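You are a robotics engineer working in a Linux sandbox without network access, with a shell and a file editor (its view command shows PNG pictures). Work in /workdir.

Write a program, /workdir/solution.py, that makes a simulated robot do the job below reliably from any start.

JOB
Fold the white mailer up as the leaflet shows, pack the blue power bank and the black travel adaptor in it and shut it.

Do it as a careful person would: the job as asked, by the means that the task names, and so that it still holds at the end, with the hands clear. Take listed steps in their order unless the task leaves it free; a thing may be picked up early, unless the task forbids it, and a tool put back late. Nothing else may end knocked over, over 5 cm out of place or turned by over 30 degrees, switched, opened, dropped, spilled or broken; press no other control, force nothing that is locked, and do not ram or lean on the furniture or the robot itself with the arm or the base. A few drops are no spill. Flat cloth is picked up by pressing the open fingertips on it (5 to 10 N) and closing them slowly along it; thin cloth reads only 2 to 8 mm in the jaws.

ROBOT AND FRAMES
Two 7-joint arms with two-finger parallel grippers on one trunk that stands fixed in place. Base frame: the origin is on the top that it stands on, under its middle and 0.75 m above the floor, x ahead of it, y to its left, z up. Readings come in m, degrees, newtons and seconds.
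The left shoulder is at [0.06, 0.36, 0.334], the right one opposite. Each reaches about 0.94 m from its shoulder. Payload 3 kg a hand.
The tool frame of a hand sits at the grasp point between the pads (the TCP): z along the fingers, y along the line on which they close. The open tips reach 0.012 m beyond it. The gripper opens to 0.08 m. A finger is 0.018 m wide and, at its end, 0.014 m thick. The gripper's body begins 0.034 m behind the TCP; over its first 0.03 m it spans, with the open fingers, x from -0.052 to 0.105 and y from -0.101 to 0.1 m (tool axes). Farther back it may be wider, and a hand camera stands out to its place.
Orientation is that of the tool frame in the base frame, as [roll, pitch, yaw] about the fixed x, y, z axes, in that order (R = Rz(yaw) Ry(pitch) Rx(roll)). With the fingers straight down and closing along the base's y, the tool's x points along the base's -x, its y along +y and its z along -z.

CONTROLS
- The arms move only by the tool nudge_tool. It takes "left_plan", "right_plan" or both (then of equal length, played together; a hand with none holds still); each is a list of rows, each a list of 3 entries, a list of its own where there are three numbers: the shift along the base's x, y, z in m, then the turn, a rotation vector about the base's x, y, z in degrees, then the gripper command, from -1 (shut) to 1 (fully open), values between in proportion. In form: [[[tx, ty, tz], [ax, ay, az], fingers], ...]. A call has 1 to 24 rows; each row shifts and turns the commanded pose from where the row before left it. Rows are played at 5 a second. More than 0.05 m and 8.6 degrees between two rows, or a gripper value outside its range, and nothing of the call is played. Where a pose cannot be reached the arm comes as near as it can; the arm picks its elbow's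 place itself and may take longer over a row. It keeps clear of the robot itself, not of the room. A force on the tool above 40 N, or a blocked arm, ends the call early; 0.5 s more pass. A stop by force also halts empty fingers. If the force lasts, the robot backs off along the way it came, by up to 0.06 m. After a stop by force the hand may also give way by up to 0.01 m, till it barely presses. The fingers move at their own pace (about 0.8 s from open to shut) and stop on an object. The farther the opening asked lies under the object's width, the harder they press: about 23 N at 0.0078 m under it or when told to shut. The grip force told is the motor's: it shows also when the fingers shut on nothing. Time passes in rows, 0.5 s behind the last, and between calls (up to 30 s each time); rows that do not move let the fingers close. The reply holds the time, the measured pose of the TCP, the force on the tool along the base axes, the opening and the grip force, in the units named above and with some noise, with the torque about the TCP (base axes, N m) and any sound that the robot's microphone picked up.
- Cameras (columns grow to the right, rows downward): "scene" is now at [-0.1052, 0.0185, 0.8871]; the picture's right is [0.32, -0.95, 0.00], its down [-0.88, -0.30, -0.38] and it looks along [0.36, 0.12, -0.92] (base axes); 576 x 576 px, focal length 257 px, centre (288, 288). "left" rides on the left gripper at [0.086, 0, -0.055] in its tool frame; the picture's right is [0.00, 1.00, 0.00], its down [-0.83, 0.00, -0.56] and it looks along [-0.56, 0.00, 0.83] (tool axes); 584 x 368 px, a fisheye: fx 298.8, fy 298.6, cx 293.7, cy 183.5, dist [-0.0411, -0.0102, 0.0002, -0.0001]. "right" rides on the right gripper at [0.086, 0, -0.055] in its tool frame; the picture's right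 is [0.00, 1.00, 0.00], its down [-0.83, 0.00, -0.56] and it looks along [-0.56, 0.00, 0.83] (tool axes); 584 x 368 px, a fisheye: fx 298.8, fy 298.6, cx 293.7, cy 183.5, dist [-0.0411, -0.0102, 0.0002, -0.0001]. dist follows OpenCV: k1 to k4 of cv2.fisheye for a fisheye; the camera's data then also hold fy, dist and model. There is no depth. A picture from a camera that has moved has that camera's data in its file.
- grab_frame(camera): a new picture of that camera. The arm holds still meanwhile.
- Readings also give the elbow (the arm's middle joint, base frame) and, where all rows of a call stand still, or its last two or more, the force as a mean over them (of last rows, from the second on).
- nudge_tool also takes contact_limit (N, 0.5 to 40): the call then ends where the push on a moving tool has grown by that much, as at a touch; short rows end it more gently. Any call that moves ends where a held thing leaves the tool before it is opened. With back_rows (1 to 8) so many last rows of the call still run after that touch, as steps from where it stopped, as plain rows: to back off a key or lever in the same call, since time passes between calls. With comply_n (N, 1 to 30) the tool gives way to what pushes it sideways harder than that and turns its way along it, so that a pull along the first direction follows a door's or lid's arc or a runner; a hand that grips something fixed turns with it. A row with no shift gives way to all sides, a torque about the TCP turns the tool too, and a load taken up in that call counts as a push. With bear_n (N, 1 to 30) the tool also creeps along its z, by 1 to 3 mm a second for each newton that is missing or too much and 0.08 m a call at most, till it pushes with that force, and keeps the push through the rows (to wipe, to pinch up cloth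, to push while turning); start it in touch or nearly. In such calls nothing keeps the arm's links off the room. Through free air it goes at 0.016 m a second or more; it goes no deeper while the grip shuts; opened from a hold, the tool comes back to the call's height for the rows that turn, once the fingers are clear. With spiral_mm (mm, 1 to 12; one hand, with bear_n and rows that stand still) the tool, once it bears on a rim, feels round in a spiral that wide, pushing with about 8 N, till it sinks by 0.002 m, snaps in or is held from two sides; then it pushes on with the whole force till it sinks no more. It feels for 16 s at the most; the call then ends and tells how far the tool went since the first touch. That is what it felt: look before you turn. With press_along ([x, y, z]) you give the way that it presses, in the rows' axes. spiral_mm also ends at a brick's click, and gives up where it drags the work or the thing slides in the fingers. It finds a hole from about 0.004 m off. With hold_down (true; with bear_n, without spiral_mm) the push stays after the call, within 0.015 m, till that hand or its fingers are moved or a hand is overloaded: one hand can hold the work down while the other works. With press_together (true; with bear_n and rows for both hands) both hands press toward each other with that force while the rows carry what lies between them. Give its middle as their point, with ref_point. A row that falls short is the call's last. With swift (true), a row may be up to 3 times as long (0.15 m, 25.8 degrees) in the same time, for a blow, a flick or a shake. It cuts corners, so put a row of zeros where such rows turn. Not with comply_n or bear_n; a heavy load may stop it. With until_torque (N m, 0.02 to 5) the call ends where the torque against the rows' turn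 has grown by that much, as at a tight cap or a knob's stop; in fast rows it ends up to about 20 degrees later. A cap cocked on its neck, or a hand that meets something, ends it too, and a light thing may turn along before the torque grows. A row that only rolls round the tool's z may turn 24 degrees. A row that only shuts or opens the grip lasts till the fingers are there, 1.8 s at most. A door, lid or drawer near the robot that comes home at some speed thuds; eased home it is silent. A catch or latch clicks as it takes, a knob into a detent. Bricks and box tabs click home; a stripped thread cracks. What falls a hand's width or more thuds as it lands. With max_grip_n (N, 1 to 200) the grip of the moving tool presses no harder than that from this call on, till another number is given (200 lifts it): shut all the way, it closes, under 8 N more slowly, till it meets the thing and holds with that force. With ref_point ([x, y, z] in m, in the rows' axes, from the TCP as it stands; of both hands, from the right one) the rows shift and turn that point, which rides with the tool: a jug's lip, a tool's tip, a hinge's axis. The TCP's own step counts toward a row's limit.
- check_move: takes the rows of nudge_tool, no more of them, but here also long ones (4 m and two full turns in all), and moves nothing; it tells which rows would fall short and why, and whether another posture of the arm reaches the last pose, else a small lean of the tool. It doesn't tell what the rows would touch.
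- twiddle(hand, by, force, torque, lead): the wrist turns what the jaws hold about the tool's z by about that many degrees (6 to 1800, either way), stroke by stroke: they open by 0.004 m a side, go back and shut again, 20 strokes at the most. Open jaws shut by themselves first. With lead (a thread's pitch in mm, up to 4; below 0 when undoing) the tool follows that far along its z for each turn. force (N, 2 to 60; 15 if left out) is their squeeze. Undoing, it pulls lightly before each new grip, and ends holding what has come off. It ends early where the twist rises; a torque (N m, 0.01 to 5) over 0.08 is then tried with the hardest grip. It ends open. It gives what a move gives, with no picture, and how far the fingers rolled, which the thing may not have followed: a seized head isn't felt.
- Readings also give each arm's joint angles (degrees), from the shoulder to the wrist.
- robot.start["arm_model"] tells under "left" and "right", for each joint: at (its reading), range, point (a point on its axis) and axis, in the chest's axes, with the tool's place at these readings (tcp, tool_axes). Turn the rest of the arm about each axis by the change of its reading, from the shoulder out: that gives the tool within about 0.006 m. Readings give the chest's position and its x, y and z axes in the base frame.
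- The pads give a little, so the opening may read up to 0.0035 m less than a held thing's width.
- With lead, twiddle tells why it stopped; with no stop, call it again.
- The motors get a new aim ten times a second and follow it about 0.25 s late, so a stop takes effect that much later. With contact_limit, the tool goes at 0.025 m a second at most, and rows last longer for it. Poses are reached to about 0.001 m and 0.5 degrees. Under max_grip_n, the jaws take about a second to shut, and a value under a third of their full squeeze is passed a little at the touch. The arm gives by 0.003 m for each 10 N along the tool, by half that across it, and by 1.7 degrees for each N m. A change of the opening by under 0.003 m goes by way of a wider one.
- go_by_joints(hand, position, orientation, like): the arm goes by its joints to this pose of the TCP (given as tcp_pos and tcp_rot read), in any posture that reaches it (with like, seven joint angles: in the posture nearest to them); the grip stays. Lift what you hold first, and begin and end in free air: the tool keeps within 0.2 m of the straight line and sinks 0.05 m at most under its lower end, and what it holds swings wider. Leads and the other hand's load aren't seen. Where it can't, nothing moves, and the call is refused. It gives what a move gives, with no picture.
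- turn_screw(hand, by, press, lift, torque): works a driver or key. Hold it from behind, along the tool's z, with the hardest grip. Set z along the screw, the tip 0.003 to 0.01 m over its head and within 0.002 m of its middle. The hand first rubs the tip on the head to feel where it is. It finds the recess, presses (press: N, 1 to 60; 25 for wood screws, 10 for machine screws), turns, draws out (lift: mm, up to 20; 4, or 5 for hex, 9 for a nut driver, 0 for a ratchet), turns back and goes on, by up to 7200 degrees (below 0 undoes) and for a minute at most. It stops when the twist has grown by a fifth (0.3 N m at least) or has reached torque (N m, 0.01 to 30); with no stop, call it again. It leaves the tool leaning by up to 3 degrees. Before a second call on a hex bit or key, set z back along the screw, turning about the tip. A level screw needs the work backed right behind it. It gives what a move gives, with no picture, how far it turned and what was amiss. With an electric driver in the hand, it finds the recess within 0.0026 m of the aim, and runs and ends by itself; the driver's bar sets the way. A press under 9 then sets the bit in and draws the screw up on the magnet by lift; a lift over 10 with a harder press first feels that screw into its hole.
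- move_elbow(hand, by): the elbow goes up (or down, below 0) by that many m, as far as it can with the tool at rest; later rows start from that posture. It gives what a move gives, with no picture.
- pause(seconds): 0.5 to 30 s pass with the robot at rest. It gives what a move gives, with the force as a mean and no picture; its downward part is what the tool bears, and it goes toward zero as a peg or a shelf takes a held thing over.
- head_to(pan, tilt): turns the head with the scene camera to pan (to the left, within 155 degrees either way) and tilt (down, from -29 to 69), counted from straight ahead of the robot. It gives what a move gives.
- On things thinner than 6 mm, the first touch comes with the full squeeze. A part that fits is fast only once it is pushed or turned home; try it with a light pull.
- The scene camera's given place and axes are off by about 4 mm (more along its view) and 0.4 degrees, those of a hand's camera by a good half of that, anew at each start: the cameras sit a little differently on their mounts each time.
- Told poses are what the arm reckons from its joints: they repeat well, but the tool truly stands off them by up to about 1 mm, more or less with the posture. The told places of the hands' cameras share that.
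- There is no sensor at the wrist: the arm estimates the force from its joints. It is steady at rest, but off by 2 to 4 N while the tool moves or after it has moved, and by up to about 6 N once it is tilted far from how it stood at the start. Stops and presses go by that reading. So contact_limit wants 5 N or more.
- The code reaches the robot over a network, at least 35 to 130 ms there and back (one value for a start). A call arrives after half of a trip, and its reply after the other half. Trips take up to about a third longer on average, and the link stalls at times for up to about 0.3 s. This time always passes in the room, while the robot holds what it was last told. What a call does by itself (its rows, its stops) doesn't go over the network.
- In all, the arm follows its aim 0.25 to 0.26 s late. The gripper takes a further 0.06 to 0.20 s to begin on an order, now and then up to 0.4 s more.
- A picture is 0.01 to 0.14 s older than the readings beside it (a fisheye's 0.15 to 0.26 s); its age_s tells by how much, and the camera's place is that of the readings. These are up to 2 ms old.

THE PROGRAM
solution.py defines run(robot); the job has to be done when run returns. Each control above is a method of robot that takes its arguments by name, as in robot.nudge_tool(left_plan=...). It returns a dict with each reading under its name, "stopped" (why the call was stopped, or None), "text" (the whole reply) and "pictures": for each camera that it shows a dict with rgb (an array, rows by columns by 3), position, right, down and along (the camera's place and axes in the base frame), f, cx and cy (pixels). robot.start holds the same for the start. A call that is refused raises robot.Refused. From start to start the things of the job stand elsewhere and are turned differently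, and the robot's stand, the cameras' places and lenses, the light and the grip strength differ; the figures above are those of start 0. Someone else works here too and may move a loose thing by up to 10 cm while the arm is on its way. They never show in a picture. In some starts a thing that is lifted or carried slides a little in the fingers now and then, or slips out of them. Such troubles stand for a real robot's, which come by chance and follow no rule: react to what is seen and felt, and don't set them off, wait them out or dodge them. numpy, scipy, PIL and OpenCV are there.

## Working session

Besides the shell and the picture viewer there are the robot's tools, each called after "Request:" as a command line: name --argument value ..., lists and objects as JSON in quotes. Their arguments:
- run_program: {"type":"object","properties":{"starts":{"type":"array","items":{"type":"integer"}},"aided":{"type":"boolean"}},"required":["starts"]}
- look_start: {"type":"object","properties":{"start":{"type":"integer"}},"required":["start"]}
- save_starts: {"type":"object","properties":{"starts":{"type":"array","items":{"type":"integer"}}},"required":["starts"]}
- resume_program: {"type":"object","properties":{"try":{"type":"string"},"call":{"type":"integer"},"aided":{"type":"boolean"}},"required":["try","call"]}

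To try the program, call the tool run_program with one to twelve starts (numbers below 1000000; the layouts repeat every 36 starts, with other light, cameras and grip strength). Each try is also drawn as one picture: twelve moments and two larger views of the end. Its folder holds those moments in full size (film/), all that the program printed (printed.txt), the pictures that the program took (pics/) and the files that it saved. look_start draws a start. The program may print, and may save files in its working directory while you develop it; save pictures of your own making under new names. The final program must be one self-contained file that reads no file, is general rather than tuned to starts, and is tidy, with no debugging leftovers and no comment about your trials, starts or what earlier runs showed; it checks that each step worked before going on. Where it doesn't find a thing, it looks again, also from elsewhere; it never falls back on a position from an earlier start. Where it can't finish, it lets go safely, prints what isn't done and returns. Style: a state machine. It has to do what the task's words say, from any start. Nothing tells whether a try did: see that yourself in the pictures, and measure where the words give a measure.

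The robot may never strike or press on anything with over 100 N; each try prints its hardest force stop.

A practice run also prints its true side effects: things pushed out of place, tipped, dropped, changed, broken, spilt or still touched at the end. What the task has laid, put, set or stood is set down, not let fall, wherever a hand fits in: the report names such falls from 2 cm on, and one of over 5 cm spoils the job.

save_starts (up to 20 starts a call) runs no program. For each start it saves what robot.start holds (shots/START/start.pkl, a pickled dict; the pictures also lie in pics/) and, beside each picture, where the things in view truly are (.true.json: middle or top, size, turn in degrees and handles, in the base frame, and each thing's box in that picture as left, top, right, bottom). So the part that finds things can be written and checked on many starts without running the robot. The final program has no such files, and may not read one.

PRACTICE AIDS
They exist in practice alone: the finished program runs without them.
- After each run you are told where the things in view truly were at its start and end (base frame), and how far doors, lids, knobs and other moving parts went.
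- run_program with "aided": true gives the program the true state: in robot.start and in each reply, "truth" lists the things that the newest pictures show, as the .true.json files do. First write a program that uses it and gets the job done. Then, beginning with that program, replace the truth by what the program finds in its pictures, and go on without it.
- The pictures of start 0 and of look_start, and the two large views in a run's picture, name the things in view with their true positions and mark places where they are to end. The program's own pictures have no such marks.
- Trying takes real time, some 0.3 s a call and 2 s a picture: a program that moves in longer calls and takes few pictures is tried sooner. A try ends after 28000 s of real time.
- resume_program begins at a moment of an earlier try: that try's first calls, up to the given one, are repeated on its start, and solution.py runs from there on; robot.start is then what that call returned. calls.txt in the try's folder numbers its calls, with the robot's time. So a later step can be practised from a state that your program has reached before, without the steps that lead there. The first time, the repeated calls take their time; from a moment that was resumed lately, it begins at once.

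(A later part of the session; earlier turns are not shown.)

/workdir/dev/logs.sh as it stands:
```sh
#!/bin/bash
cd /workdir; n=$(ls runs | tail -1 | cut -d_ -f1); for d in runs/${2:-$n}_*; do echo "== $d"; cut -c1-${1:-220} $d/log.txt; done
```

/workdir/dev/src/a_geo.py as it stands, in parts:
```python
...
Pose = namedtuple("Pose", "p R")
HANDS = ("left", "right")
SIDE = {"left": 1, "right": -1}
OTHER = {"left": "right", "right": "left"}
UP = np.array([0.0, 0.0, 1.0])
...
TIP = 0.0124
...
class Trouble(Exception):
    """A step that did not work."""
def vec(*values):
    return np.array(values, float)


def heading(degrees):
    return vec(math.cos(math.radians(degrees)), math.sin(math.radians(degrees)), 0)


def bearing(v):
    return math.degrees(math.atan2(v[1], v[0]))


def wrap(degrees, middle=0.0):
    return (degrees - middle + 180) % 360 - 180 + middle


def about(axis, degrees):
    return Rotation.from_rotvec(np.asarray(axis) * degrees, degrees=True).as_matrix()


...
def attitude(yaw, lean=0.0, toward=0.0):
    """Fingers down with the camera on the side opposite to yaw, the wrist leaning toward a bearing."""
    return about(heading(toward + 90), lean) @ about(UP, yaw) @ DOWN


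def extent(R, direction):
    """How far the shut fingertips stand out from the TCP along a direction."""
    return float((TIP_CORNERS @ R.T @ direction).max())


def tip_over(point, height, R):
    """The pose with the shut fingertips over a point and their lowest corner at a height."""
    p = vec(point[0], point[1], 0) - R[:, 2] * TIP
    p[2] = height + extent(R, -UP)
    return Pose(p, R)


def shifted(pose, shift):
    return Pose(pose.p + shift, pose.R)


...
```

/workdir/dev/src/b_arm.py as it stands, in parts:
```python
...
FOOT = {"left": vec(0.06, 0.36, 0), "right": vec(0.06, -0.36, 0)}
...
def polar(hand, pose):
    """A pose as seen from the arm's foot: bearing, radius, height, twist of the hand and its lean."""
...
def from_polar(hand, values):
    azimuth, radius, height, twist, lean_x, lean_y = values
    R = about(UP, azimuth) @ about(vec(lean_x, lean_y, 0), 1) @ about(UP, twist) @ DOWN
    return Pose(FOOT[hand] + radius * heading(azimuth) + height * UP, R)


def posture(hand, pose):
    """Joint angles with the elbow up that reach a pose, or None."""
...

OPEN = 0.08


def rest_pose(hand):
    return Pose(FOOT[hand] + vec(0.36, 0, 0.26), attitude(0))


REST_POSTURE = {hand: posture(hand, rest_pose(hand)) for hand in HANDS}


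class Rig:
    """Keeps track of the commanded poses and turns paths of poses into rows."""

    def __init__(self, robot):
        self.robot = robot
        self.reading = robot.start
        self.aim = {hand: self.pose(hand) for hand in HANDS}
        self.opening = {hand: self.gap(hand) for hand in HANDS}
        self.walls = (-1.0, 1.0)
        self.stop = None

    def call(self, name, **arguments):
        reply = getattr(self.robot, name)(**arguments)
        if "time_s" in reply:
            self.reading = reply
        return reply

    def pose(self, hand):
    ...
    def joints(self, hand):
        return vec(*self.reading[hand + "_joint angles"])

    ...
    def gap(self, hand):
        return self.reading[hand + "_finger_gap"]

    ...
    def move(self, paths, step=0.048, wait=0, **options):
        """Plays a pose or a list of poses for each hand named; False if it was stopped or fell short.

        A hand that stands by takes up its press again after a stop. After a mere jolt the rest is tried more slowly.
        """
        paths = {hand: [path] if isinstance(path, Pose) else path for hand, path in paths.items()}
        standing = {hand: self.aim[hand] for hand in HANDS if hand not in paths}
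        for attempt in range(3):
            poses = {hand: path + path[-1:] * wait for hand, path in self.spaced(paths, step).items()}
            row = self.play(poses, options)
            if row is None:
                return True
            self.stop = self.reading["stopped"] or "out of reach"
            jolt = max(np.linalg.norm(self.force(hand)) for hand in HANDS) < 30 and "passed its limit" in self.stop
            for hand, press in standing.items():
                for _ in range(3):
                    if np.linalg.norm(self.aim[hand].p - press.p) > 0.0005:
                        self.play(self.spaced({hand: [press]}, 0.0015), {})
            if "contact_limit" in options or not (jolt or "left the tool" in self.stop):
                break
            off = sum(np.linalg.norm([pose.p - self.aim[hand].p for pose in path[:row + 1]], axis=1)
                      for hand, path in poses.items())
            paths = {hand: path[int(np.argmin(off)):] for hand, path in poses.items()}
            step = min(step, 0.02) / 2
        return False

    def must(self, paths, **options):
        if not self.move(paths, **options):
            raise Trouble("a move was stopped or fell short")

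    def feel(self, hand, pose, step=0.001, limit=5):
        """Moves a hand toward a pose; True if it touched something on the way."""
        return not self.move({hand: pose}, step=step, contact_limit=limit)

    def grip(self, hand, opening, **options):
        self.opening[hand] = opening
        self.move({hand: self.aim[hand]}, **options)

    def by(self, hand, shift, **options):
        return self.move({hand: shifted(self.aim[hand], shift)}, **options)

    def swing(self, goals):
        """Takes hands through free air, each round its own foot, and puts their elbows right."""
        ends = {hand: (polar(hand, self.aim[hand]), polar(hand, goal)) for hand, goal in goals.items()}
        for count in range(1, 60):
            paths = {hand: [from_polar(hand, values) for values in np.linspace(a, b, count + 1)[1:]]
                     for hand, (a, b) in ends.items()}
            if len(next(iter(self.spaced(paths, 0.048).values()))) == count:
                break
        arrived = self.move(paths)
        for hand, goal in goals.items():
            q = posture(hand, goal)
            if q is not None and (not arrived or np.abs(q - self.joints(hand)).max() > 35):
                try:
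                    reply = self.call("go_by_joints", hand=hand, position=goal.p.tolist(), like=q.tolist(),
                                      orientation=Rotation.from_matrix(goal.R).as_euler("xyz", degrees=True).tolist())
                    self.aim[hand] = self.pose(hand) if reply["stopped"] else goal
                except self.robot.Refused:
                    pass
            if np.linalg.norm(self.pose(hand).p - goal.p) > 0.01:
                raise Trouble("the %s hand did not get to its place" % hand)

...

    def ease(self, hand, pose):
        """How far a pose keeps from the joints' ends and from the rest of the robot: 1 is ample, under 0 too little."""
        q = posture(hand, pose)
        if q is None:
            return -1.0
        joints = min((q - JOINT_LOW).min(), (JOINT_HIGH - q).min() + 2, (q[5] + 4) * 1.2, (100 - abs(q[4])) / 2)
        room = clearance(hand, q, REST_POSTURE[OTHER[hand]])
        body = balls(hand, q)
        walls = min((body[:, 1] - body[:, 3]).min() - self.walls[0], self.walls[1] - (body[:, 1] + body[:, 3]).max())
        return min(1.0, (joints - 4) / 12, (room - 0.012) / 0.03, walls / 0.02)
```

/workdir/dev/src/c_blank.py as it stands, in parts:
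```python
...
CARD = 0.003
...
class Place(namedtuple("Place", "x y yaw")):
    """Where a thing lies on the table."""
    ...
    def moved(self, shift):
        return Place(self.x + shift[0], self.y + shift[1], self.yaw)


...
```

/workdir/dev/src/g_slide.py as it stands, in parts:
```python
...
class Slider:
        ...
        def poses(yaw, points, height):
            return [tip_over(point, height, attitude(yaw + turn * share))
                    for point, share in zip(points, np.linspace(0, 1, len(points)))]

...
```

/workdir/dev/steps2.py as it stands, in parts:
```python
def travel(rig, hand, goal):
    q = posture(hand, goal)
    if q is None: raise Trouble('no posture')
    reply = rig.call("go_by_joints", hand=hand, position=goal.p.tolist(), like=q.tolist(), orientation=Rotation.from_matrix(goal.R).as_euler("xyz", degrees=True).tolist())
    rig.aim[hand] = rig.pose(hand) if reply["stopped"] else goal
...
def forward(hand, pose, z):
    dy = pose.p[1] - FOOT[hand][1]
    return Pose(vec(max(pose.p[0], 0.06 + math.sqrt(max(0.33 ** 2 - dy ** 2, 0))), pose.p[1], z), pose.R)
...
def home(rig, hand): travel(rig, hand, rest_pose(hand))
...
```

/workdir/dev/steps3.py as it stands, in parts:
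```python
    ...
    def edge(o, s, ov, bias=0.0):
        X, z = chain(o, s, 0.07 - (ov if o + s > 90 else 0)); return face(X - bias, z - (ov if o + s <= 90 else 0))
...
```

View /workdir/tmp/m.png

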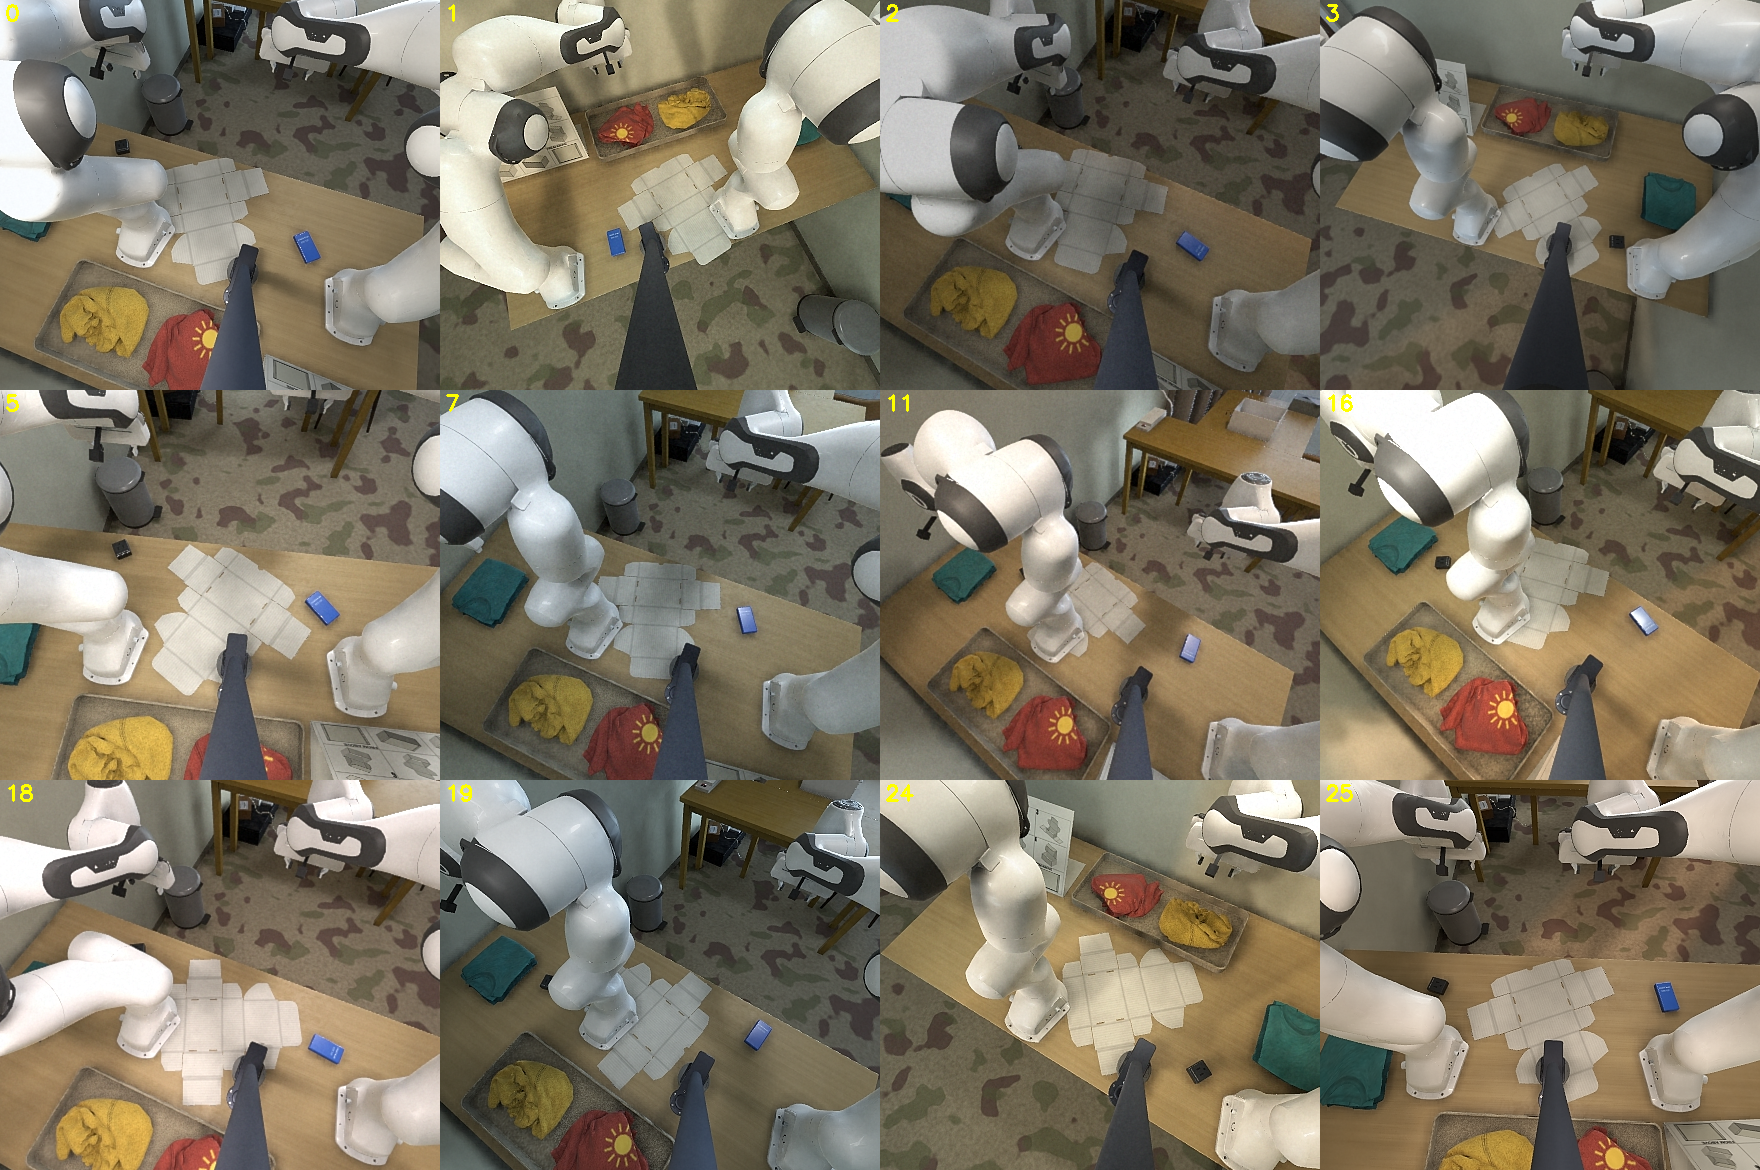

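```bash
cd /workdir; cp -r dev/src dev/src_old; python3 - <<'E'
s=open('dev/src/b_arm.py').read()
a=s.index("    def swing(self, goals):")
b=s.index("    def ease(self, hand, pose):")
new='''    def travel(self, hand, goal):
        """Takes a hand through free air by its joints, which also puts its elbow right."""
        q = posture(hand, goal)
        if q is None:
            raise Trouble("the %s hand does not reach there" % hand)
        if np.linalg.norm(self.aim[hand].p - goal.p) > 0.002 or np.abs(q - self.joints(hand)).max() > 8:
            try:
                reply = self.call("go_by_joints", hand=hand, position=goal.p.tolist(), like=q.tolist(),
                                  orientation=Rotation.from_matrix(goal.R).as_euler("xyz", degrees=True).tolist())
                self.aim[hand] = self.pose(hand) if reply["stopped"] else goal
            except self.robot.Refused:
                self.swing(hand, goal)
        if np.linalg.norm(self.pose(hand).p - goal.p) > 0.005:
            self.must({hand: goal}, step=0.03)

    def swing(self, hand, goal):
        """Takes a hand round its own foot."""
        ends = polar(hand, self.aim[hand]), polar(hand, goal)
        self.must({hand: [from_polar(hand, values) for values in np.linspace(*ends, 16)[1:]]})

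    def hover(self, hand, pose, opening):
        self.opening[hand] = opening
        self.travel(hand, above(hand, pose, max(HOVER, pose.p[2] + 0.03)))

    def descend(self, poses, over):
        """Brings hovering hands down to that far over their poses."""
        self.must({hand: [above(hand, pose, min(self.aim[hand].p[2], pose.p[2] + over + 0.02)),
                          shifted(pose, over * UP)] for hand, pose in poses.items()}, step=0.025)

    def leave(self, *hands, over=0.03):
        """Lifts hands straight up by that much, and then on to where they hover."""
        paths = {}
        for hand in hands:
            pose = self.aim[hand]
            clear = pose.p[2] + over + 0.02
            if pose.p[2] < HOVER - 0.01:
                paths[hand] = [shifted(pose, over / 2 * UP), shifted(pose, over * UP), above(hand, pose, clear),
                               above(hand, pose, max(HOVER, clear))]
        if paths:
            self.must(paths)

    def rest(self, *hands):
        for hand in hands:
            self.travel(hand, rest_pose(hand))

    def press(self, hand, pose):
        """Holds card down under fingertips that are to stand on it at a pose."""
        self.descend({hand: pose}, 0.003)
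        self.must({hand: shifted(pose, -0.005 * UP)}, step=0.0015)

    def seat(self, poses):
        """Feels for the table under fingertips and sets them just clear of it; gives their heights."""
        self.descend(poses, 0.003)
        self.must({hand: shifted(pose, -0.003 * UP) for hand, pose in poses.items()}, step=0.001, wait=2)
        felt = {hand: self.pose(hand).p[2] - pose.p[2] for hand, pose in poses.items()}
        if max(felt.values()) > 0.002:
            raise Trouble("a fingertip came down on something")
        heights = {hand: (height if height > -0.002 else 0.0004) + 0.0008 for hand, height in felt.items()}
        self.must({hand: shifted(pose, heights[hand] * UP) for hand, pose in poses.items()}, wait=1)
        return heights

    def let_go(self):
        """Opens what is pinched and takes both hands up."""
        for hand in HANDS:
            if self.aim[hand].p[2] < HOVER - 0.01:
                if self.gap(hand) > 0.0015:
                    self.grip(hand, min(OPEN, self.gap(hand) + 0.016), max_grip_n=200)
                self.by(hand, 0.04 * UP, step=0.01)
                self.move({hand: above(hand, self.aim[hand], max(HOVER, self.aim[hand].p[2]))}, step=0.025)

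'''
s=s[:a]+new+s[b:]
s=s.replace('''OPEN = 0.08

''','''OPEN = 0.08
HOVER = 0.2
ROOMY = 0.33


def above(hand, pose, height):
    """The place at a height over a pose, moved away from the arm's foot where it would be cramped."""
    x, y, _ = pose.p - FOOT[hand]
    if math.hypot(x, y) < ROOMY:
        x, y = (math.sqrt(ROOMY ** 2 - y ** 2), y) if abs(y) < 0.25 else vec(x, y) * ROOMY / math.hypot(x, y)
    return Pose(FOOT[hand] + (x, y, height), pose.R)

''')
s=s.replace('''            self.stop = self.reading["stopped"] or "out of reach"
            jolt = max(np.linalg.norm(self.force(hand)) for hand in HANDS) < 30 and "passed its limit" in self.stop
''','''            reason = self.reading["stopped"] or ""
            jolt = "passed its limit" in reason and max(np.linalg.norm(self.force(hand)) for hand in HANDS) < 30
''').replace('"left the tool" in self.stop','"left the tool" in reason').replace("        self.stop = None\n","        self.clicks = 0\n")
s=s.replace('''            self.reading = reply
        return reply''','''            self.reading = reply
            self.clicks += reply["text"].count("click")
        return reply''')
s=s.replace('''    def by(self, hand, shift, **options):''','''    def dwell(self, seconds=3):
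        self.call("pause", seconds=seconds)

    def by(self, hand, shift, **options):''')
open('dev/src/b_arm.py','w').write(s)
E
cat > dev/src/h_fold.py <<'E'


# ---------------------------------------------------------------------------- folding

# Where the mailer has to lie for each step, so that both arms have room and the table still bears it.
FLAT_PLACE = Place(0.06, 0, -90)
WING_PLACE = Place(0.122, 0, -90)
BACK_PLACE = Place(0.15, 0, -90)
SIDE_PLACE = {"left": Place(0.295, -0.04, -90), "right": Place(0.295, 0.075, -90)}
LAST_WALL_PLACE = Place(0.315, -0.06, -90)
PACK_PLACE = Place(0.28, 0, -90)

SPRUNG = 16  # The angle at which a panel rests after its first lift.
# Angles of a side's outer wall and of its inner wall against that, as the side is first lifted and then rolled.
SIDE_LIFT = ((3, 11), (7, 13), (10, 15), (13, 19), (16, 23), (19, 26), (25, 29), (31, 32), (38, 35), (45, 38), (50, 42))
SIDE_RAISE = ((18, 2), (22, 3), (25, 5), (27, 11), (28, 22), (33, 25), (38, 29), (45, 33), (52, 37), (62, 41), (75, 46))
SIDE_ROLL = ((87, 55), (90, 70), (90, 80), (90, 90))
# Opening, X and height of fingertips that squeeze a side; they rise as its tabs ride up on the bottom.
SIDE_SQUEEZE = ((0.04, 0.0755, 0.033), (0.032, 0.0795, 0.033), (0.024, 0.0835, 0.032), (0.02, 0.085, 0.0335),
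                (0.016, 0.087, 0.0355), (0.012, 0.0885, 0.0375), (0.0085, 0.0895, 0.039))
# Slope of the lid, distance of the rear fingertip from its hinge, and opening, as the lid is shut.
LID_SHUT = ((100, 0.11, 0.044), (110, 0.103, 0.044), (120, 0.096, 0.044), (128, 0.089, 0.044), (134, 0.083, 0.044),
            (138, 0.079, 0.044), (143, 0.075, 0.044), (148, 0.073, 0.044), (153, 0.072, 0.044), (157, 0.072, 0.05),
            (159, 0.071, 0.058), (161, 0.07, 0.066), (163, 0.069, 0.074), (166, 0.067, 0.08), (172, 0.066, 0.08),
            (178, 0.066, 0.08), (183, 0.066, 0.08))
LID_HINGE = vec(0.063, 0.074)


def slope(degrees):
    return heading(degrees)[:2]


def side_edge(outer, inner, length=0.07):
    """X and height of the point on the outside of an inner wall that lies that far from its hinge."""
    return (vec(0.093, CARD / 2) + 0.073 * slope(outer) + 0.007 * slope(outer + inner / 2)
            + length * slope(outer + inner) + CARD / 2 * slope(outer + inner - 90))


def near(place, goal, distance=0.012, angle=3.0):
    return np.linalg.norm(place.at() - goal.at()) < distance and abs(wrap(place.yaw - goal.yaw)) < angle


class Flap(namedtuple("Flap", "hinge outward length R")):
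    """A panel with a level hinge on the table, and how a shut hand stands that pushes it from its edge."""

    def at(self, distance, height):
        """The tip's side that faces the hinge at that distance from it, its lowest corner at that height."""
        pose = tip_over(self.hinge, height, self.R)
        ahead = (pose.p - self.hinge) @ self.outward - extent(self.R, -self.outward)
        return shifted(pose, (distance - ahead) * self.outward)

    def beyond(self, gap, height):
        return self.at(self.length + gap, height)

    def arc(self, angle, overlap, squeeze=0.0):
        """The tip behind the panel at that angle, that far past its edge, and pressed that far toward the hinge."""
        c, s = slope(angle)
        radius = self.length - squeeze - overlap * (angle > 90)
        return self.at(radius * c + CARD / 2 * s, radius * s + CARD / 2 * (1 - c) - overlap * (angle <= 90))


class Folder:
    """The folds of the mailer. Card springs back, so each crease is bent well past where it is to stay."""

    def __init__(self, rig, eyes):
        self.rig, self.eyes = rig, eyes

    def approach(self, hand, pose, opening):
        """Hovers over a pose and makes sure that the mailer is still where it was."""
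        self.rig.hover(hand, pose, opening)
        self.eyes.confirm(hand)

    def hold_down(self, hand, pose, opening):
        self.rig.rest(OTHER[hand])
        self.approach(hand, pose, opening)
        self.rig.press(hand, pose)

    def pinch(self, hand, pose, **options):
        rig = self.rig
        rig.opening[hand] = 0.01
        rig.must({hand: pose}, step=0.003)
        rig.grip(hand, 0, **options)
        if not 0.0012 < rig.gap(hand) < 0.006:
            raise Trouble("the fingers missed the card")

    # ------------------------------------------------------------------------ panels with a level hinge

    def prise(self, flaps):
        """Lifts flat panels by pushing on their cut edges, so that they stay far enough up for a finger."""
        rig = self.rig
        heights = rig.seat({hand: flap.beyond(0.008, 0) for hand, flap in flaps.items()})
        if len(flaps) == 1:
            (hand, flap), = flaps.items()
            if not rig.feel(hand, flap.beyond(-0.008, heights[hand])):
                raise Trouble("the finger missed an edge")
            error = (rig.pose(hand).p - flap.beyond(0, 0).p) @ flap.outward
            flaps = {hand: flap._replace(hinge=flap.hinge + error * flap.outward)}
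        rig.must({hand: flap.beyond(-0.003, heights[hand]) for hand, flap in flaps.items()}, step=0.002, wait=1)
        rig.must({hand: [flap.arc(angle, -heights[hand], 0.003) for angle in np.linspace(2, 47, 10)]
                  for hand, flap in flaps.items()})
        rig.must({hand: [flap.arc(47, 0, -0.006), flap.beyond(0.01, 0.6 * flap.length)]
                  for hand, flap in flaps.items()}, step=0.012)

    def bend(self, flaps, start, top, overlap):
        """Pushes raised panels over to the top angle, with the tips at last that far past their edges."""
        rig = self.rig
        start = min(start, 80)
        rig.must({hand: [flap.arc(start, -0.02, -0.008), flap.arc(start, 0.011, -0.007)]
                  for hand, flap in flaps.items()}, step=0.012)
        up = np.r_[np.linspace(start, 90, math.ceil((90 - start) / 7) + 1), np.arange(top, 95, -6.0)[::-1]]
        rig.must({hand: [flap.arc(angle, np.interp(angle, (90, 120, max(top, 121)), (0.011, 0.013, overlap)),
                                  0.002 * (angle < 110)) for angle in up] for hand, flap in flaps.items()})
        rig.dwell()
        rig.must({hand: [flap.arc(angle, np.interp(angle, (120, max(top, 121)), (0.013, overlap)))
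                         for angle in np.arange(top - 10, 0.55 * top - 25, -10)] for hand, flap in flaps.items()})

    def fold_flap(self, hand, flap, angle, top, overlap=0.013):
        self.rig.hover(hand, flap.beyond(0.008, 0), 0)
        if angle < 9:
            self.prise({hand: flap})
        else:
            self.rig.descend({hand: flap.arc(min(angle, 80), 0, -0.008)}, 0.02)
        self.bend({hand: flap}, max(angle, SPRUNG), top, overlap)
        self.rig.leave(*HANDS, over=0.05)

    def crease_tuck(self, shape):
        """The tuck flap is left springy: pressing on the front wall, it keeps the lid shut."""
        box = shape.place
        self.hold_down("left", tip_over(box.at(-0.068, 0.12), CARD, attitude(box.yaw + 18)), 0.04)
        flap = Flap(box.at(0.04, 0.254), heading(box.yaw + 90), 0.0665, attitude(box.yaw + 180))
        self.fold_flap("right", flap, shape.angles["tuck"], 112)

    def crease_wings(self, shape, hands):
        """Two flat wings are prised against each other; else one is folded while the other hand holds the lid."""
        rig, box = self.rig, shape.place
        broad = {hand: Flap(box.at(-SIDE[hand] * 0.082, 0.206), heading(box.yaw + 90 + 90 * SIDE[hand]), 0.063,
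                            attitude(box.yaw + 90)) for hand in HANDS}
        narrow = {hand: flap._replace(R=attitude(box.yaw + 90 - 90 * SIDE[hand])) for hand, flap in broad.items()}
        if max(shape.angles[hand + " wing"] for hand in HANDS) < 9:
            rig.hover("left", broad["left"].beyond(0.008, 0), 0)
            self.approach("right", broad["right"].beyond(0.008, 0), 0)
            self.prise(broad)
            self.bend(narrow, SPRUNG, 154, 0.024)
            rig.leave(*HANDS, over=0.05)
            return
        hand, other = hands[0], OTHER[hands[0]]
        self.hold_down(other, tip_over(box.at(-SIDE[other] * 0.075, 0.09), CARD,
                                       attitude(box.yaw + 90 - 70 * SIDE[other])), 0)
        self.fold_flap(hand, narrow[hand], shape.angles[hand + " wing"], 154, 0.024)

    def crease_front(self, shape):
        box = shape.place
        self.hold_down("left", tip_over(box.at(-0.115, 0.042), CARD, attitude(box.yaw - 90, 4, box.yaw - 90)), 0.07)
        flap = Flap(box.at(0.025, -0.0615), heading(box.yaw - 90), 0.0725, attitude(box.yaw + 180))
        self.fold_flap("right", flap, shape.angles["front"], 140)

    # ------------------------------------------------------------------------ the back wall, by a wing of the lid

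    @staticmethod
    def on_wing(box, back, short=0.0):
        """The right hand on the right wing, with the back wall at an angle and the lid level."""
        Y, z = vec(0.0615, CARD / 2) + (0.0725 - short) * slope(back) + (0.062, 0.03)
        return Pose(box.at(0.082, Y, z), attitude(box.yaw + 90))

    def take_wing(self, shape):
        rig, pose = self.rig, self.on_wing(shape.place, shape.angles["back"])
        rig.rest("left")
        self.approach("right", pose, 0.03)
        rig.descend({"right": pose}, 0.05)
        rig.must({"right": pose}, step=0.015)
        self.pinch("right", pose)

    def drop_wing(self, goal, back):
        rig = self.rig
        rig.must({"right": self.on_wing(goal, back)}, step=0.012)
        rig.grip("right", 0.03)
        rig.leave("right", over=0.06)

    def crease_back(self, shape):
        """The wing cranks the back wall over and then takes the mailer forward."""
        rig, box, back = self.rig, BACK_PLACE, shape.angles["back"]
        self.take_wing(shape)
        rig.must({"right": self.on_wing(box, back)}, step=0.01)
        hold = tip_over(box.at(-0.055, -0.038), CARD, attitude(box.yaw + 90))
        rig.hover("left", hold, 0.04)
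        rig.press("left", shifted(hold, -0.001 * UP))
        for start in (back, 80):
            rig.must({"right": [self.on_wing(box, angle, 0.0005) for angle in np.arange(137, start, -6.5)[::-1]]})
            rig.dwell()
            rig.must({"right": [self.on_wing(box, angle, 0.0005) for angle in np.linspace(130, 80, 7)]})
        rig.leave("left")
        rig.rest("left")
        self.drop_wing(SIDE_PLACE["left"], 73)

    # ------------------------------------------------------------------------ carrying by the front wall

    @staticmethod
    def on_front(box, X, lean=0.0):
        return tip_over(box.at(X, -0.0615 - lean), 0.056, attitude(box.yaw + 180))

    def take_front(self, shape, X):
        rig = self.rig
        start = self.on_front(shape.place, X, 0.05 * slope(shape.angles["front"])[0])
        rig.rest("left")
        self.approach("right", start, 0.03)
        rig.descend({"right": start}, 0.03)
        rig.must({"right": start}, step=0.015)
        self.pinch("right", self.on_front(shape.place, X), max_grip_n=200)

    def drop_front(self, goal, X):
        rig = self.rig
        rig.move({"right": self.on_front(goal, X)}, step=0.01)
        rig.grip("right", 0.03)
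        rig.leave("right")
        self.eyes.expect(place=goal)

    def carry(self, shape, goal):
        if shape.angles["front"] > 60:
            self.take_front(shape, 0.03)
            self.drop_front(goal, 0.03)
        else:
            self.take_wing(shape)
            self.drop_wing(goal, shape.angles["back"])
            self.eyes.expect(place=goal)

    # ------------------------------------------------------------------------ the ears

    def turn_ear(self, shape, hand, wall):
        """On a back ear the hand leans out, so that it passes the lid's wing."""
        rig, box = self.rig, shape.place
        sx, sy = -SIDE[hand], 1 if wall == "back" else -1

        def fork(angle, lean_out=0.0):
            c, s = slope(angle)
            along = sx * c * heading(box.yaw) - sy * s * heading(box.yaw + 90)
            lean = np.interp(angle, (50, 120), (0, 16)) if wall == "back" else 0
            point = box.at(sx * 0.09, sy * (0.0615 + lean_out)) + (0.049 if wall == "back" else 0.042) * along
            return tip_over(point, 0.05 - 0.009 * slope(lean)[1], attitude(bearing(-along), lean, bearing(along)))

        start = max(shape.angles["%s %s ear" % (hand, wall)], 0)
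        rig.hover(hand, fork(start, 0.012), 0.05)
        rig.descend({hand: fork(start, 0.012)}, 0.035)
        rig.must({hand: shifted(fork(start, 0.012), 0.002 * UP)}, step=0.02)
        self.pinch(hand, fork(start), max_grip_n=12)
        rig.must({hand: [fork(angle) for angle in np.arange(153, start, -8.0)[::-1]]}, wait=1)
        rig.dwell()
        rig.must({hand: [fork(angle) for angle in np.linspace(153, 88, 9)]})
        rig.grip(hand, 0.02, max_grip_n=200)
        rig.leave(hand, over=0.04)

    def turn_ears(self, shape, hand, walls):
        box, other = shape.place, OTHER[hand]
        X = 0.175 if other == "right" else -0.155
        self.hold_down(other, tip_over(box.at(X, 0.04), CARD, attitude(box.yaw + 90 - 90 * SIDE[other])), 0)
        for wall in walls:
            self.turn_ear(shape, hand, wall)
        self.rig.leave(other, over=0.01)

    def gather_ears(self, box):
        """The left hand draws both left ears together, which stands the front and back walls up and holds the box."""
        rig = self.rig
        steps = [(opening, tip_over(box.at(-0.092, Y), z, attitude(box.yaw + turn))) for opening, Y, z, turn in (
            (0.044, 0.004, 0.07, 6), (0.036, 0.003, 0.068, 9), (0.028, 0.002, 0.066, 12), (0.02, 0.001, 0.063, 15),
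            (0.012, 0, 0.06, 18), (0.006, 0, 0.057, 18))]
        rig.rest("right")
        self.approach("left", steps[0][1], steps[0][0])
        rig.descend({"left": steps[0][1]}, 0.012)
        for rig.opening["left"], pose in steps:
            rig.must({"left": pose}, step=0.002, wait=1)

    # ------------------------------------------------------------------------ the side walls

    def lift_side(self, box, hand):
        """Prises a side up on one corner of the fingertip, gets the other corner below its edge and creases it."""
        rig, sx = self.rig, -SIDE[hand]
        upright, outward = attitude(box.yaw + 90 + 90 * sx), sx * heading(box.yaw)
        radial = bearing(box.at(sx * 0.25) - FOOT[hand])
        first = upright.T @ (-0.009 * outward - 0.0145 * heading(box.yaw + 90)) + TIP * UP

        def touching(corner, Y, X, z, yaw, lean):
            R = about(heading(radial + 90), lean) @ about(UP, -sx * yaw) @ upright
            return Pose(box.at(sx * X, Y, z) - R @ corner, R)

        def on_first(X, z, yaw=6, lean=0):
            return touching(first, -0.0145, X, z, yaw, lean)

        rig.hover(hand, on_first(0.251, 0), 0)
        height = rig.seat({hand: on_first(0.251, 0)})[hand]
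        if not rig.feel(hand, on_first(0.235, height)):
            raise Trouble("the finger missed an edge")
        box = box.moved((rig.pose(hand).p - on_first(0.243, 0).p) @ outward * outward)
        rig.must({hand: on_first(0.24, height)}, step=0.001, wait=1)
        lift = [side_edge(0, angle, 0.0665) + (0, height) for angle in (1, 3, 6, 10)]
        rig.must({hand: [on_first(*point) for point in lift]})
        X, z = lift[-1]
        flush = on_first(X, z, 0, 15)
        second = flush.R.T @ (box.at(sx * X, 0.0145, z) - flush.p)
        rig.must({hand: [on_first(X, z, 6, lean) for lean in (4, 8, 12, 15, 15)] + [on_first(X, z, 3, 15), flush]
                  + [touching(second, 0.0145, X, z, yaw, lean) for yaw, lean in (
                      (-3, 15), (-5, 15), (-5, 15), (-5, 11), (-5, 7), (-5, 3), (-5, 0), (0, 0))]})
        path = [side_edge(*angles) + (-0.0035 if angles[0] < 20 else -0.002, height) for angles in SIDE_LIFT]
        rig.must({hand: [touching(second, 0.0145, X, z, 0, 0) for X, z in path]}, step=0.01)
        rig.dwell(2)
        rig.must({hand: [on_first(0.19, 0.12, 0), on_first(0.225, 0.1, 0)]}, step=0.015)
        return box

    def roll_side(self, box, hand):
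        """One finger rolls the inner wall over the ears, and both squeeze the side till its tabs click home."""
        rig, sx, R = self.rig, -SIDE[hand], attitude(box.yaw + 90)

        def astride(X, z):
            return tip_over(box.at(sx * X, 0.004), z, R)

        def face(X, z):
            return astride(X + 0.0145 + rig.opening[hand] / 2, z)

        def behind(outer, inner, squeeze=0.0):
            over = outer + inner > 90
            X, z = side_edge(outer, inner, 0.07 - 0.015 * over)
            return face(X - squeeze, z - 0.015 * (not over))

        rig.must({hand: [face(0.245, 0.08), face(0.25, 0.04)]}, step=0.015)
        rig.must({hand: [behind(*angles, 0.001) for angles in SIDE_RAISE]}, step=0.012)
        for rig.opening[hand] in (0.016, 0.032, 0.048, 0.065):
            rig.must({hand: behind(*SIDE_RAISE[-1], 0.001)})
        rig.must({hand: [behind(*angles) for angles in SIDE_ROLL] + [face(0.033, 0.063)]}, step=0.008)
        for rig.opening[hand] in (0.056, 0.048):
            rig.must({hand: face(0.033, 0.063)})
        rig.must({hand: face(0.033, 0.033)}, step=0.005)
        rig.clicks = 0
        for rig.opening[hand], X, z in SIDE_SQUEEZE:
            rig.must({hand: astride(X, z)}, step=0.002, wait=1 if rig.opening[hand] > 0.022 else 2)
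        for force in (6, 9, 6):
            rig.opening[hand] = 0.014
            rig.must({hand: astride(0.0895, 0.039)}, step=0.003, wait=2)
            if rig.clicks >= 2:
                break
            rig.opening[hand] = 0
            rig.must({hand: astride(0.0885, 0.039)}, wait=4, max_grip_n=force)
            for z in (0.034, 0.031, 0.029, 0.027, 0.025):
                if rig.clicks < 2 and rig.force(hand)[2] < 22:
                    rig.move({hand: astride(0.0885, z)}, step=0.002, wait=1)
        rig.grip(hand, 0.03, max_grip_n=200)
        rig.leave(hand, over=0.055)

    def fold_side(self, shape, hand):
        rig, box = self.rig, shape.place
        if shape.angles[hand + " outer"] < 12:
            box = self.lift_side(box, hand)
        else:
            pose = tip_over(box.at(-SIDE[hand] * 0.26), 0.1, attitude(box.yaw + 90))
            rig.hover(hand, pose, 0)
            rig.descend({hand: pose}, 0)
        self.roll_side(self.eyes.side_lifted(box, hand), hand)

    def fold_right_side(self, shape):
        self.gather_ears(shape.place)
        self.fold_side(shape, "right")
        self.rig.leave("left")

    def fold_left_side(self, shape):
        rig = self.rig
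        self.take_front(shape, 0.06)
        try:
            hold = self.on_front(LAST_WALL_PLACE, 0.06)
            rig.must({"right": hold}, step=0.01)
            rig.must({"right": shifted(hold, -0.003 * UP)}, step=0.001)
            self.fold_side(shape._replace(place=LAST_WALL_PLACE), "left")
        finally:
            rig.let_go("left")
            rig.rest("left")
            self.drop_front(PACK_PLACE, 0.06)

    # ------------------------------------------------------------------------ the lid

    def raise_lid(self, box, start):
        R = attitude(box.yaw + 90, 20, box.yaw + 90)

        def behind(angle, gap):
            past = angle > 70
            Y, z = (LID_HINGE + (0.108 if past else 0.1215) * slope(angle) + CARD / 2 * slope(angle - 90)
                    + 0.0103 * slope(-20) + TIP * past * slope(70))
            return Pose(box.at(0, Y + gap, z), R)

        self.approach("right", shifted(behind(start, 0.04), 0.06 * UP), 0)
        self.rig.must({"right": [behind(start, 0.04), behind(start, 0.015)]}, step=0.02)
        self.rig.must({"right": [behind(start, 0)] + [behind(angle, -0.002) for angle in np.arange(105, start, -5)[::-1]]},
                      step=0.012)
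        self.rig.dwell(2)
        self.rig.must({"right": [behind(angle, 0) for angle in (95, 85, 75, 71)]})
        self.rig.by("right", 0.07 * UP, step=0.015)

    def tuck_lid(self, box, start):
        """Astride the lid's front crease, one finger pushes the lid down and the other steers the tuck flap in."""
        rig = self.rig

        def astride(angle, distance):
            Y, z = LID_HINGE + distance * slope(angle) + CARD / 2 * slope(angle - 90)
            return tip_over(box.at(0, Y - rig.opening["right"] / 2), z, attitude(box.yaw + 180))

        rig.opening["right"] = LID_SHUT[0][2]
        first = shifted(astride(start, 0.12), 0.008 * heading(box.yaw + 90))
        rig.must({"right": [Pose(rig.aim["right"].p * (1, 1, 0) + (first.p[2] + 0.055) * UP, rig.aim["right"].R),
                            shifted(first, 0.055 * UP)]})
        rig.must({"right": shifted(first, -0.006 * UP)}, step=0.008)
        for angle, distance, opening in LID_SHUT:
            if angle > start + 5:
                rig.opening["right"] = opening
                rig.must({"right": astride(angle, distance)}, step=0.006)
                if rig.force("right")[2] > 14:
                    break
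        rig.dwell()
        rig.by("right", 0.03 * UP, step=0.006)
        rig.leave("right")

    def press_lid(self, box):
        pose = tip_over(box.at(0, -0.035), 0.0755, attitude(box.yaw + 180))
        self.approach("right", pose, 0)
        self.rig.descend({"right": pose}, 0.035)
        self.rig.move({"right": shifted(pose, -0.004 * UP)}, step=0.004)
        self.rig.dwell()
        self.rig.leave("right")

    def shut_lid(self, shape):
        box, start = shape.place, shape.angles["back"] + shape.angles["lid"]
        self.rig.rest("left")
        if start > 155:
            self.press_lid(box)
            return
        if start < 75:
            self.raise_lid(box, start - 3)
            box, start = self.eyes.lid_raised(box)
        else:
            self.rig.hover("right", Pose(box.at(0, 0.03, 0.24), attitude(box.yaw + 180)), LID_SHUT[0][2])
        self.tuck_lid(box, start)
E
python3 - <<'E'
s=open('/workdir/dev/src/b_arm.py').read()
s=s.replace('''    def let_go(self):
        """Opens what is pinched and takes both hands up."""
        for hand in HANDS:''','''    def let_go(self, *hands):
        """Opens what is pinched and takes the hands up."""
        for hand in hands:''')
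open('/workdir/dev/src/b_arm.py','w').write(s)
E
dev/logs.sh 200 022 | cut -c1-200 | head -120
```

```text
== runs/022_start0
blue power bank Place(x=0.151, y=-0.184, yaw=-51.0)
[20] aside t=32 | l [220,720,85] F[3,-1,-1] g80 | r [420,-359,260] F[-1,0,1] g80 | box 229,227,122 
blue power bank Place(x=0.221, y=0.72, yaw=156.0)
black travel adaptor Place(x=0.314, y=0.6, yaw=-57.0)
[23] blank t=35 | box 229,227,122 
  push left [0.3984 0.1465] [0.3858 0.2503]
[31] blank t=49 | box 190,273,138 
  push left [0.2809 0.097 ] [0.3823 0.2869]
[39] blank t=64 | box 189,370,177 
  drag [ 0.0292 -0.2291]
[48] blank t=86 | box 216,246,172 
  push left [0.4246 0.147 ] [0.3848 0.3591]
[56] blank t=101 | box 158,309,-150 
  push left [0.3908 0.1636] [0.3693 0.266 ]
[63] blank t=112 | box 102,339,-137 
  push left [0.2316 0.0702] [0.3912 0.2159]
[72] blank t=132 | box 107,375,-104 
  push left [0.3621 0.2202] [0.3978 0.2916]
[79] blank t=143 | box 107,389,-91 
  drag [-0.047  -0.3879]
   [80] nudge_tool  right hand out of reach, approached as far as the arm can: row 19 (row 19: the arm would meet the other arm; short by 0.015 m and 1.0 degrees)
   REFUSED go_by_joints it found no way there; nothing moved
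Traceback (most recent call last):
  File "solution.py", line 729, in run
    try: experiment(robot)
         ~~~~~~~~~~^^^^^^^
  File "solution.py", line 744, in experiment
    slider.slide_flat(Place(0.06, 0, -90)); rig.say('DONE')
    ~~~~~~~~~~~~~~~~~^^^^^^^^^^^^^^^^^^^^^
  File "solution.py", line 649, in slide_flat
    self.drag([np.r_[spot, 0] for spot in spots[order]], path)
    ~~~~~~~~~^^^^^^^^^^^^^^^^^^^^^^^^^^^^^^^^^^^^^^^^^^^^^^^^^
  File "solution.py", line 742, in drag
    def drag(s, d): log('  drag', d); D(s, d)
                                      ~^^^^^^
  File "solution.py", line 625, in drag
    rig.reach(hand, pose, opening=0)
    ~~~~~~~~~^^^^^^^^^^^^^^^^^^^^^^^
  File "solution.py", line 276, in reach
    self.swing({hand: shifted(pose, 0.07 * UP)})
    ~~~~~~~~~~^^^^^^^^^^^^^^^^^^^^^^^^^^^^^^^^^^
  File "solution.py", line 271, in swing
    raise Trouble("the %s hand did not get to its place" % hand)
<run_path>.Trouble: the right hand did not get to its place

== runs/022_start24
blue power bank Place(x=0.12, y=0.568, yaw=-107.0)
black travel adaptor Place(x=0.089, y=-0.173, yaw=-122.0)
[18] aside t=26 | l [420,360,260] F[0,-1,0] g80 | r [548,-441,89] F[4,1,0] g80 | box 160,188,-140 
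black travel adaptor Place(x=0.541, y=-0.441, yaw=170.0)
[21] blank t=28 | box 160,188,-140 
  drag [-0.0542 -0.0613]
[30] blank t=46 | box 103,127,-137 
  push right [0.2934 0.109 ] [0.1977 0.1517]
[37] blank t=64 | box 6,120,-123 
  push left [ 0.1968 -0.1094] [0.3074 0.0419]
[45] blank t=81 | box 9,153,-94 
  push left [ 0.2025 -0.0179] [0.2106 0.0068]
[52] blank t=97 | box 6,164,-89 
  drag [ 0.054  -0.1651]
[62] blank t=120 | box 53,43,-94 
  push left [ 0.2465 -0.1279] [ 0.2546 -0.1032]
[69] blank t=135 | box 49,55,-90 
  drag [ 0.011 -0.055]
[77] blank t=151 | box 67,-4,-93 
[77] DONE t=151 | l [419,360,258] F[-1,-1,2] g0 | r [420,-358,261] F[0,1,-1] g0 | box 67,-4,-93 
== runs/022_start29
blue power bank Place(x=0.091, y=-0.142, yaw=133.0)
   [24] nudge_tool stopped in row 5 (right hand): the force on the tool changed by as much as was asked; the commanded pose now l 
[26] aside t=38 | l [420,360,260] F[1,0,3] g0 | r [285,-114,90] F[0,0,0] g80 | box 258,268,67 
blue power bank Place(x=0.28, y=-0.119, yaw=137.0)
   [38] nudge_tool stopped in row 5 (right hand): the force on the tool changed by as much as was asked; the commanded pose now l 
[40] aside t=55 | l [420,360,260] F[-1,-1,3] g0 | r [283,-118,88] F[1,1,-1] g80 | box 258,268,67 
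blue power bank Place(x=0.28, y=-0.121, yaw=138.0)
   [52] nudge_tool stopped in row 5 (right hand): the force on the tool changed by as much as was asked; the commanded pose now l 
[54] aside t=74 | l [420,360,260] F[-1,0,2] g0 | r [282,-116,88] F[1,0,-1] g80 | box 258,268,67 
black travel adaptor Place(x=0.187, y=0.661, yaw=60.0)
[57] blank t=76 | box 258,268,67 
  push left [0.3576 0.5027] [0.4021 0.3502]
[65] blank t=90 | box 214,174,46 
  push left [0.3964 0.2175] [0.3328 0.0724]
[73] blank t=104 | box 139,126,22 
  drag [ 0.0639 -0.1026]
[82] blank t=124 | box 202,28,22 
  push left [0.3476 0.1623] [0.3656 0.1052]
   [86] nudge_tool stopped in row 7 (left hand): the force on the tool passed its limit at 40 N (the readings are from after the  
[89] blank t=134 | box 200,24,19 
  drag [-0.0001 -0.1617]
[98] blank t=155 | box 203,-66,29 
  drag [0.0066 0.0926]
[107] blank t=173 | box 210,20,31 
  push left [0.3975 0.0148] [ 0.3214 -0.0896]
[114] blank t=187 | box 146,-5,11 
  drag [0.0456 0.1051]
[123] blank t=207 | box 191,98,12 
  push left [ 0.1871 -0.0521] [ 0.1557 -0.0274]
[130] blank t=222 | box 179,125,8 
  push left [0.3876 0.224 ] [ 0.3503 -0.0169]
[138] blank t=241 | box 118,55,-35 
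  push left [ 0.3381 -0.0149] [ 0.1749 -0.156 ]
[146] blank t=260 | box 38,40,-73 
  drag [ 0.0487 -0.0578]
[154] blank t=275 | box 90,-15,-74 
  push left [ 0.3585 -0.0722] [ 0.2718 -0.1308]
[161] blank t=289 | box 87,-15,-75 
  push left [0.4161 0.0318] [ 0.3633 -0.0587]
[168] blank t=303 | box 52,-20,-81 
  push left [ 0.3842 -0.0079] [ 0.3514 -0.0581]
[175] blank t=316 | box 19,-25,-87 
  push right [0.299  0.0783] [0.3047 0.0634]
[182] blank t=328 | box 19,-28,-89 
  drag [0.041  0.0269]
[190] blank t=344 | box 66,5,-90 
[190] DONE t=344 | l [418,360,261] F[0,-1,3] g0 | r [420,-356,259] F[0,1,1] g0 | box 66,5,-90 
== runs/022_start9
blue power bank Place(x=0.261, y=0.551, yaw=72.0)
black travel adaptor Place(x=0.256, y=-0.165, yaw=87.0)
   [18] nudge_tool stopped in row 5 (left hand): the force on the tool changed by as much as was asked; the commanded pose now li 
[20] aside t=36 | l [180,720,86] F[-1,1,0] g80 | r [421,-360,261] F[1,-1,0] g80 | box 78,155,-91 
```

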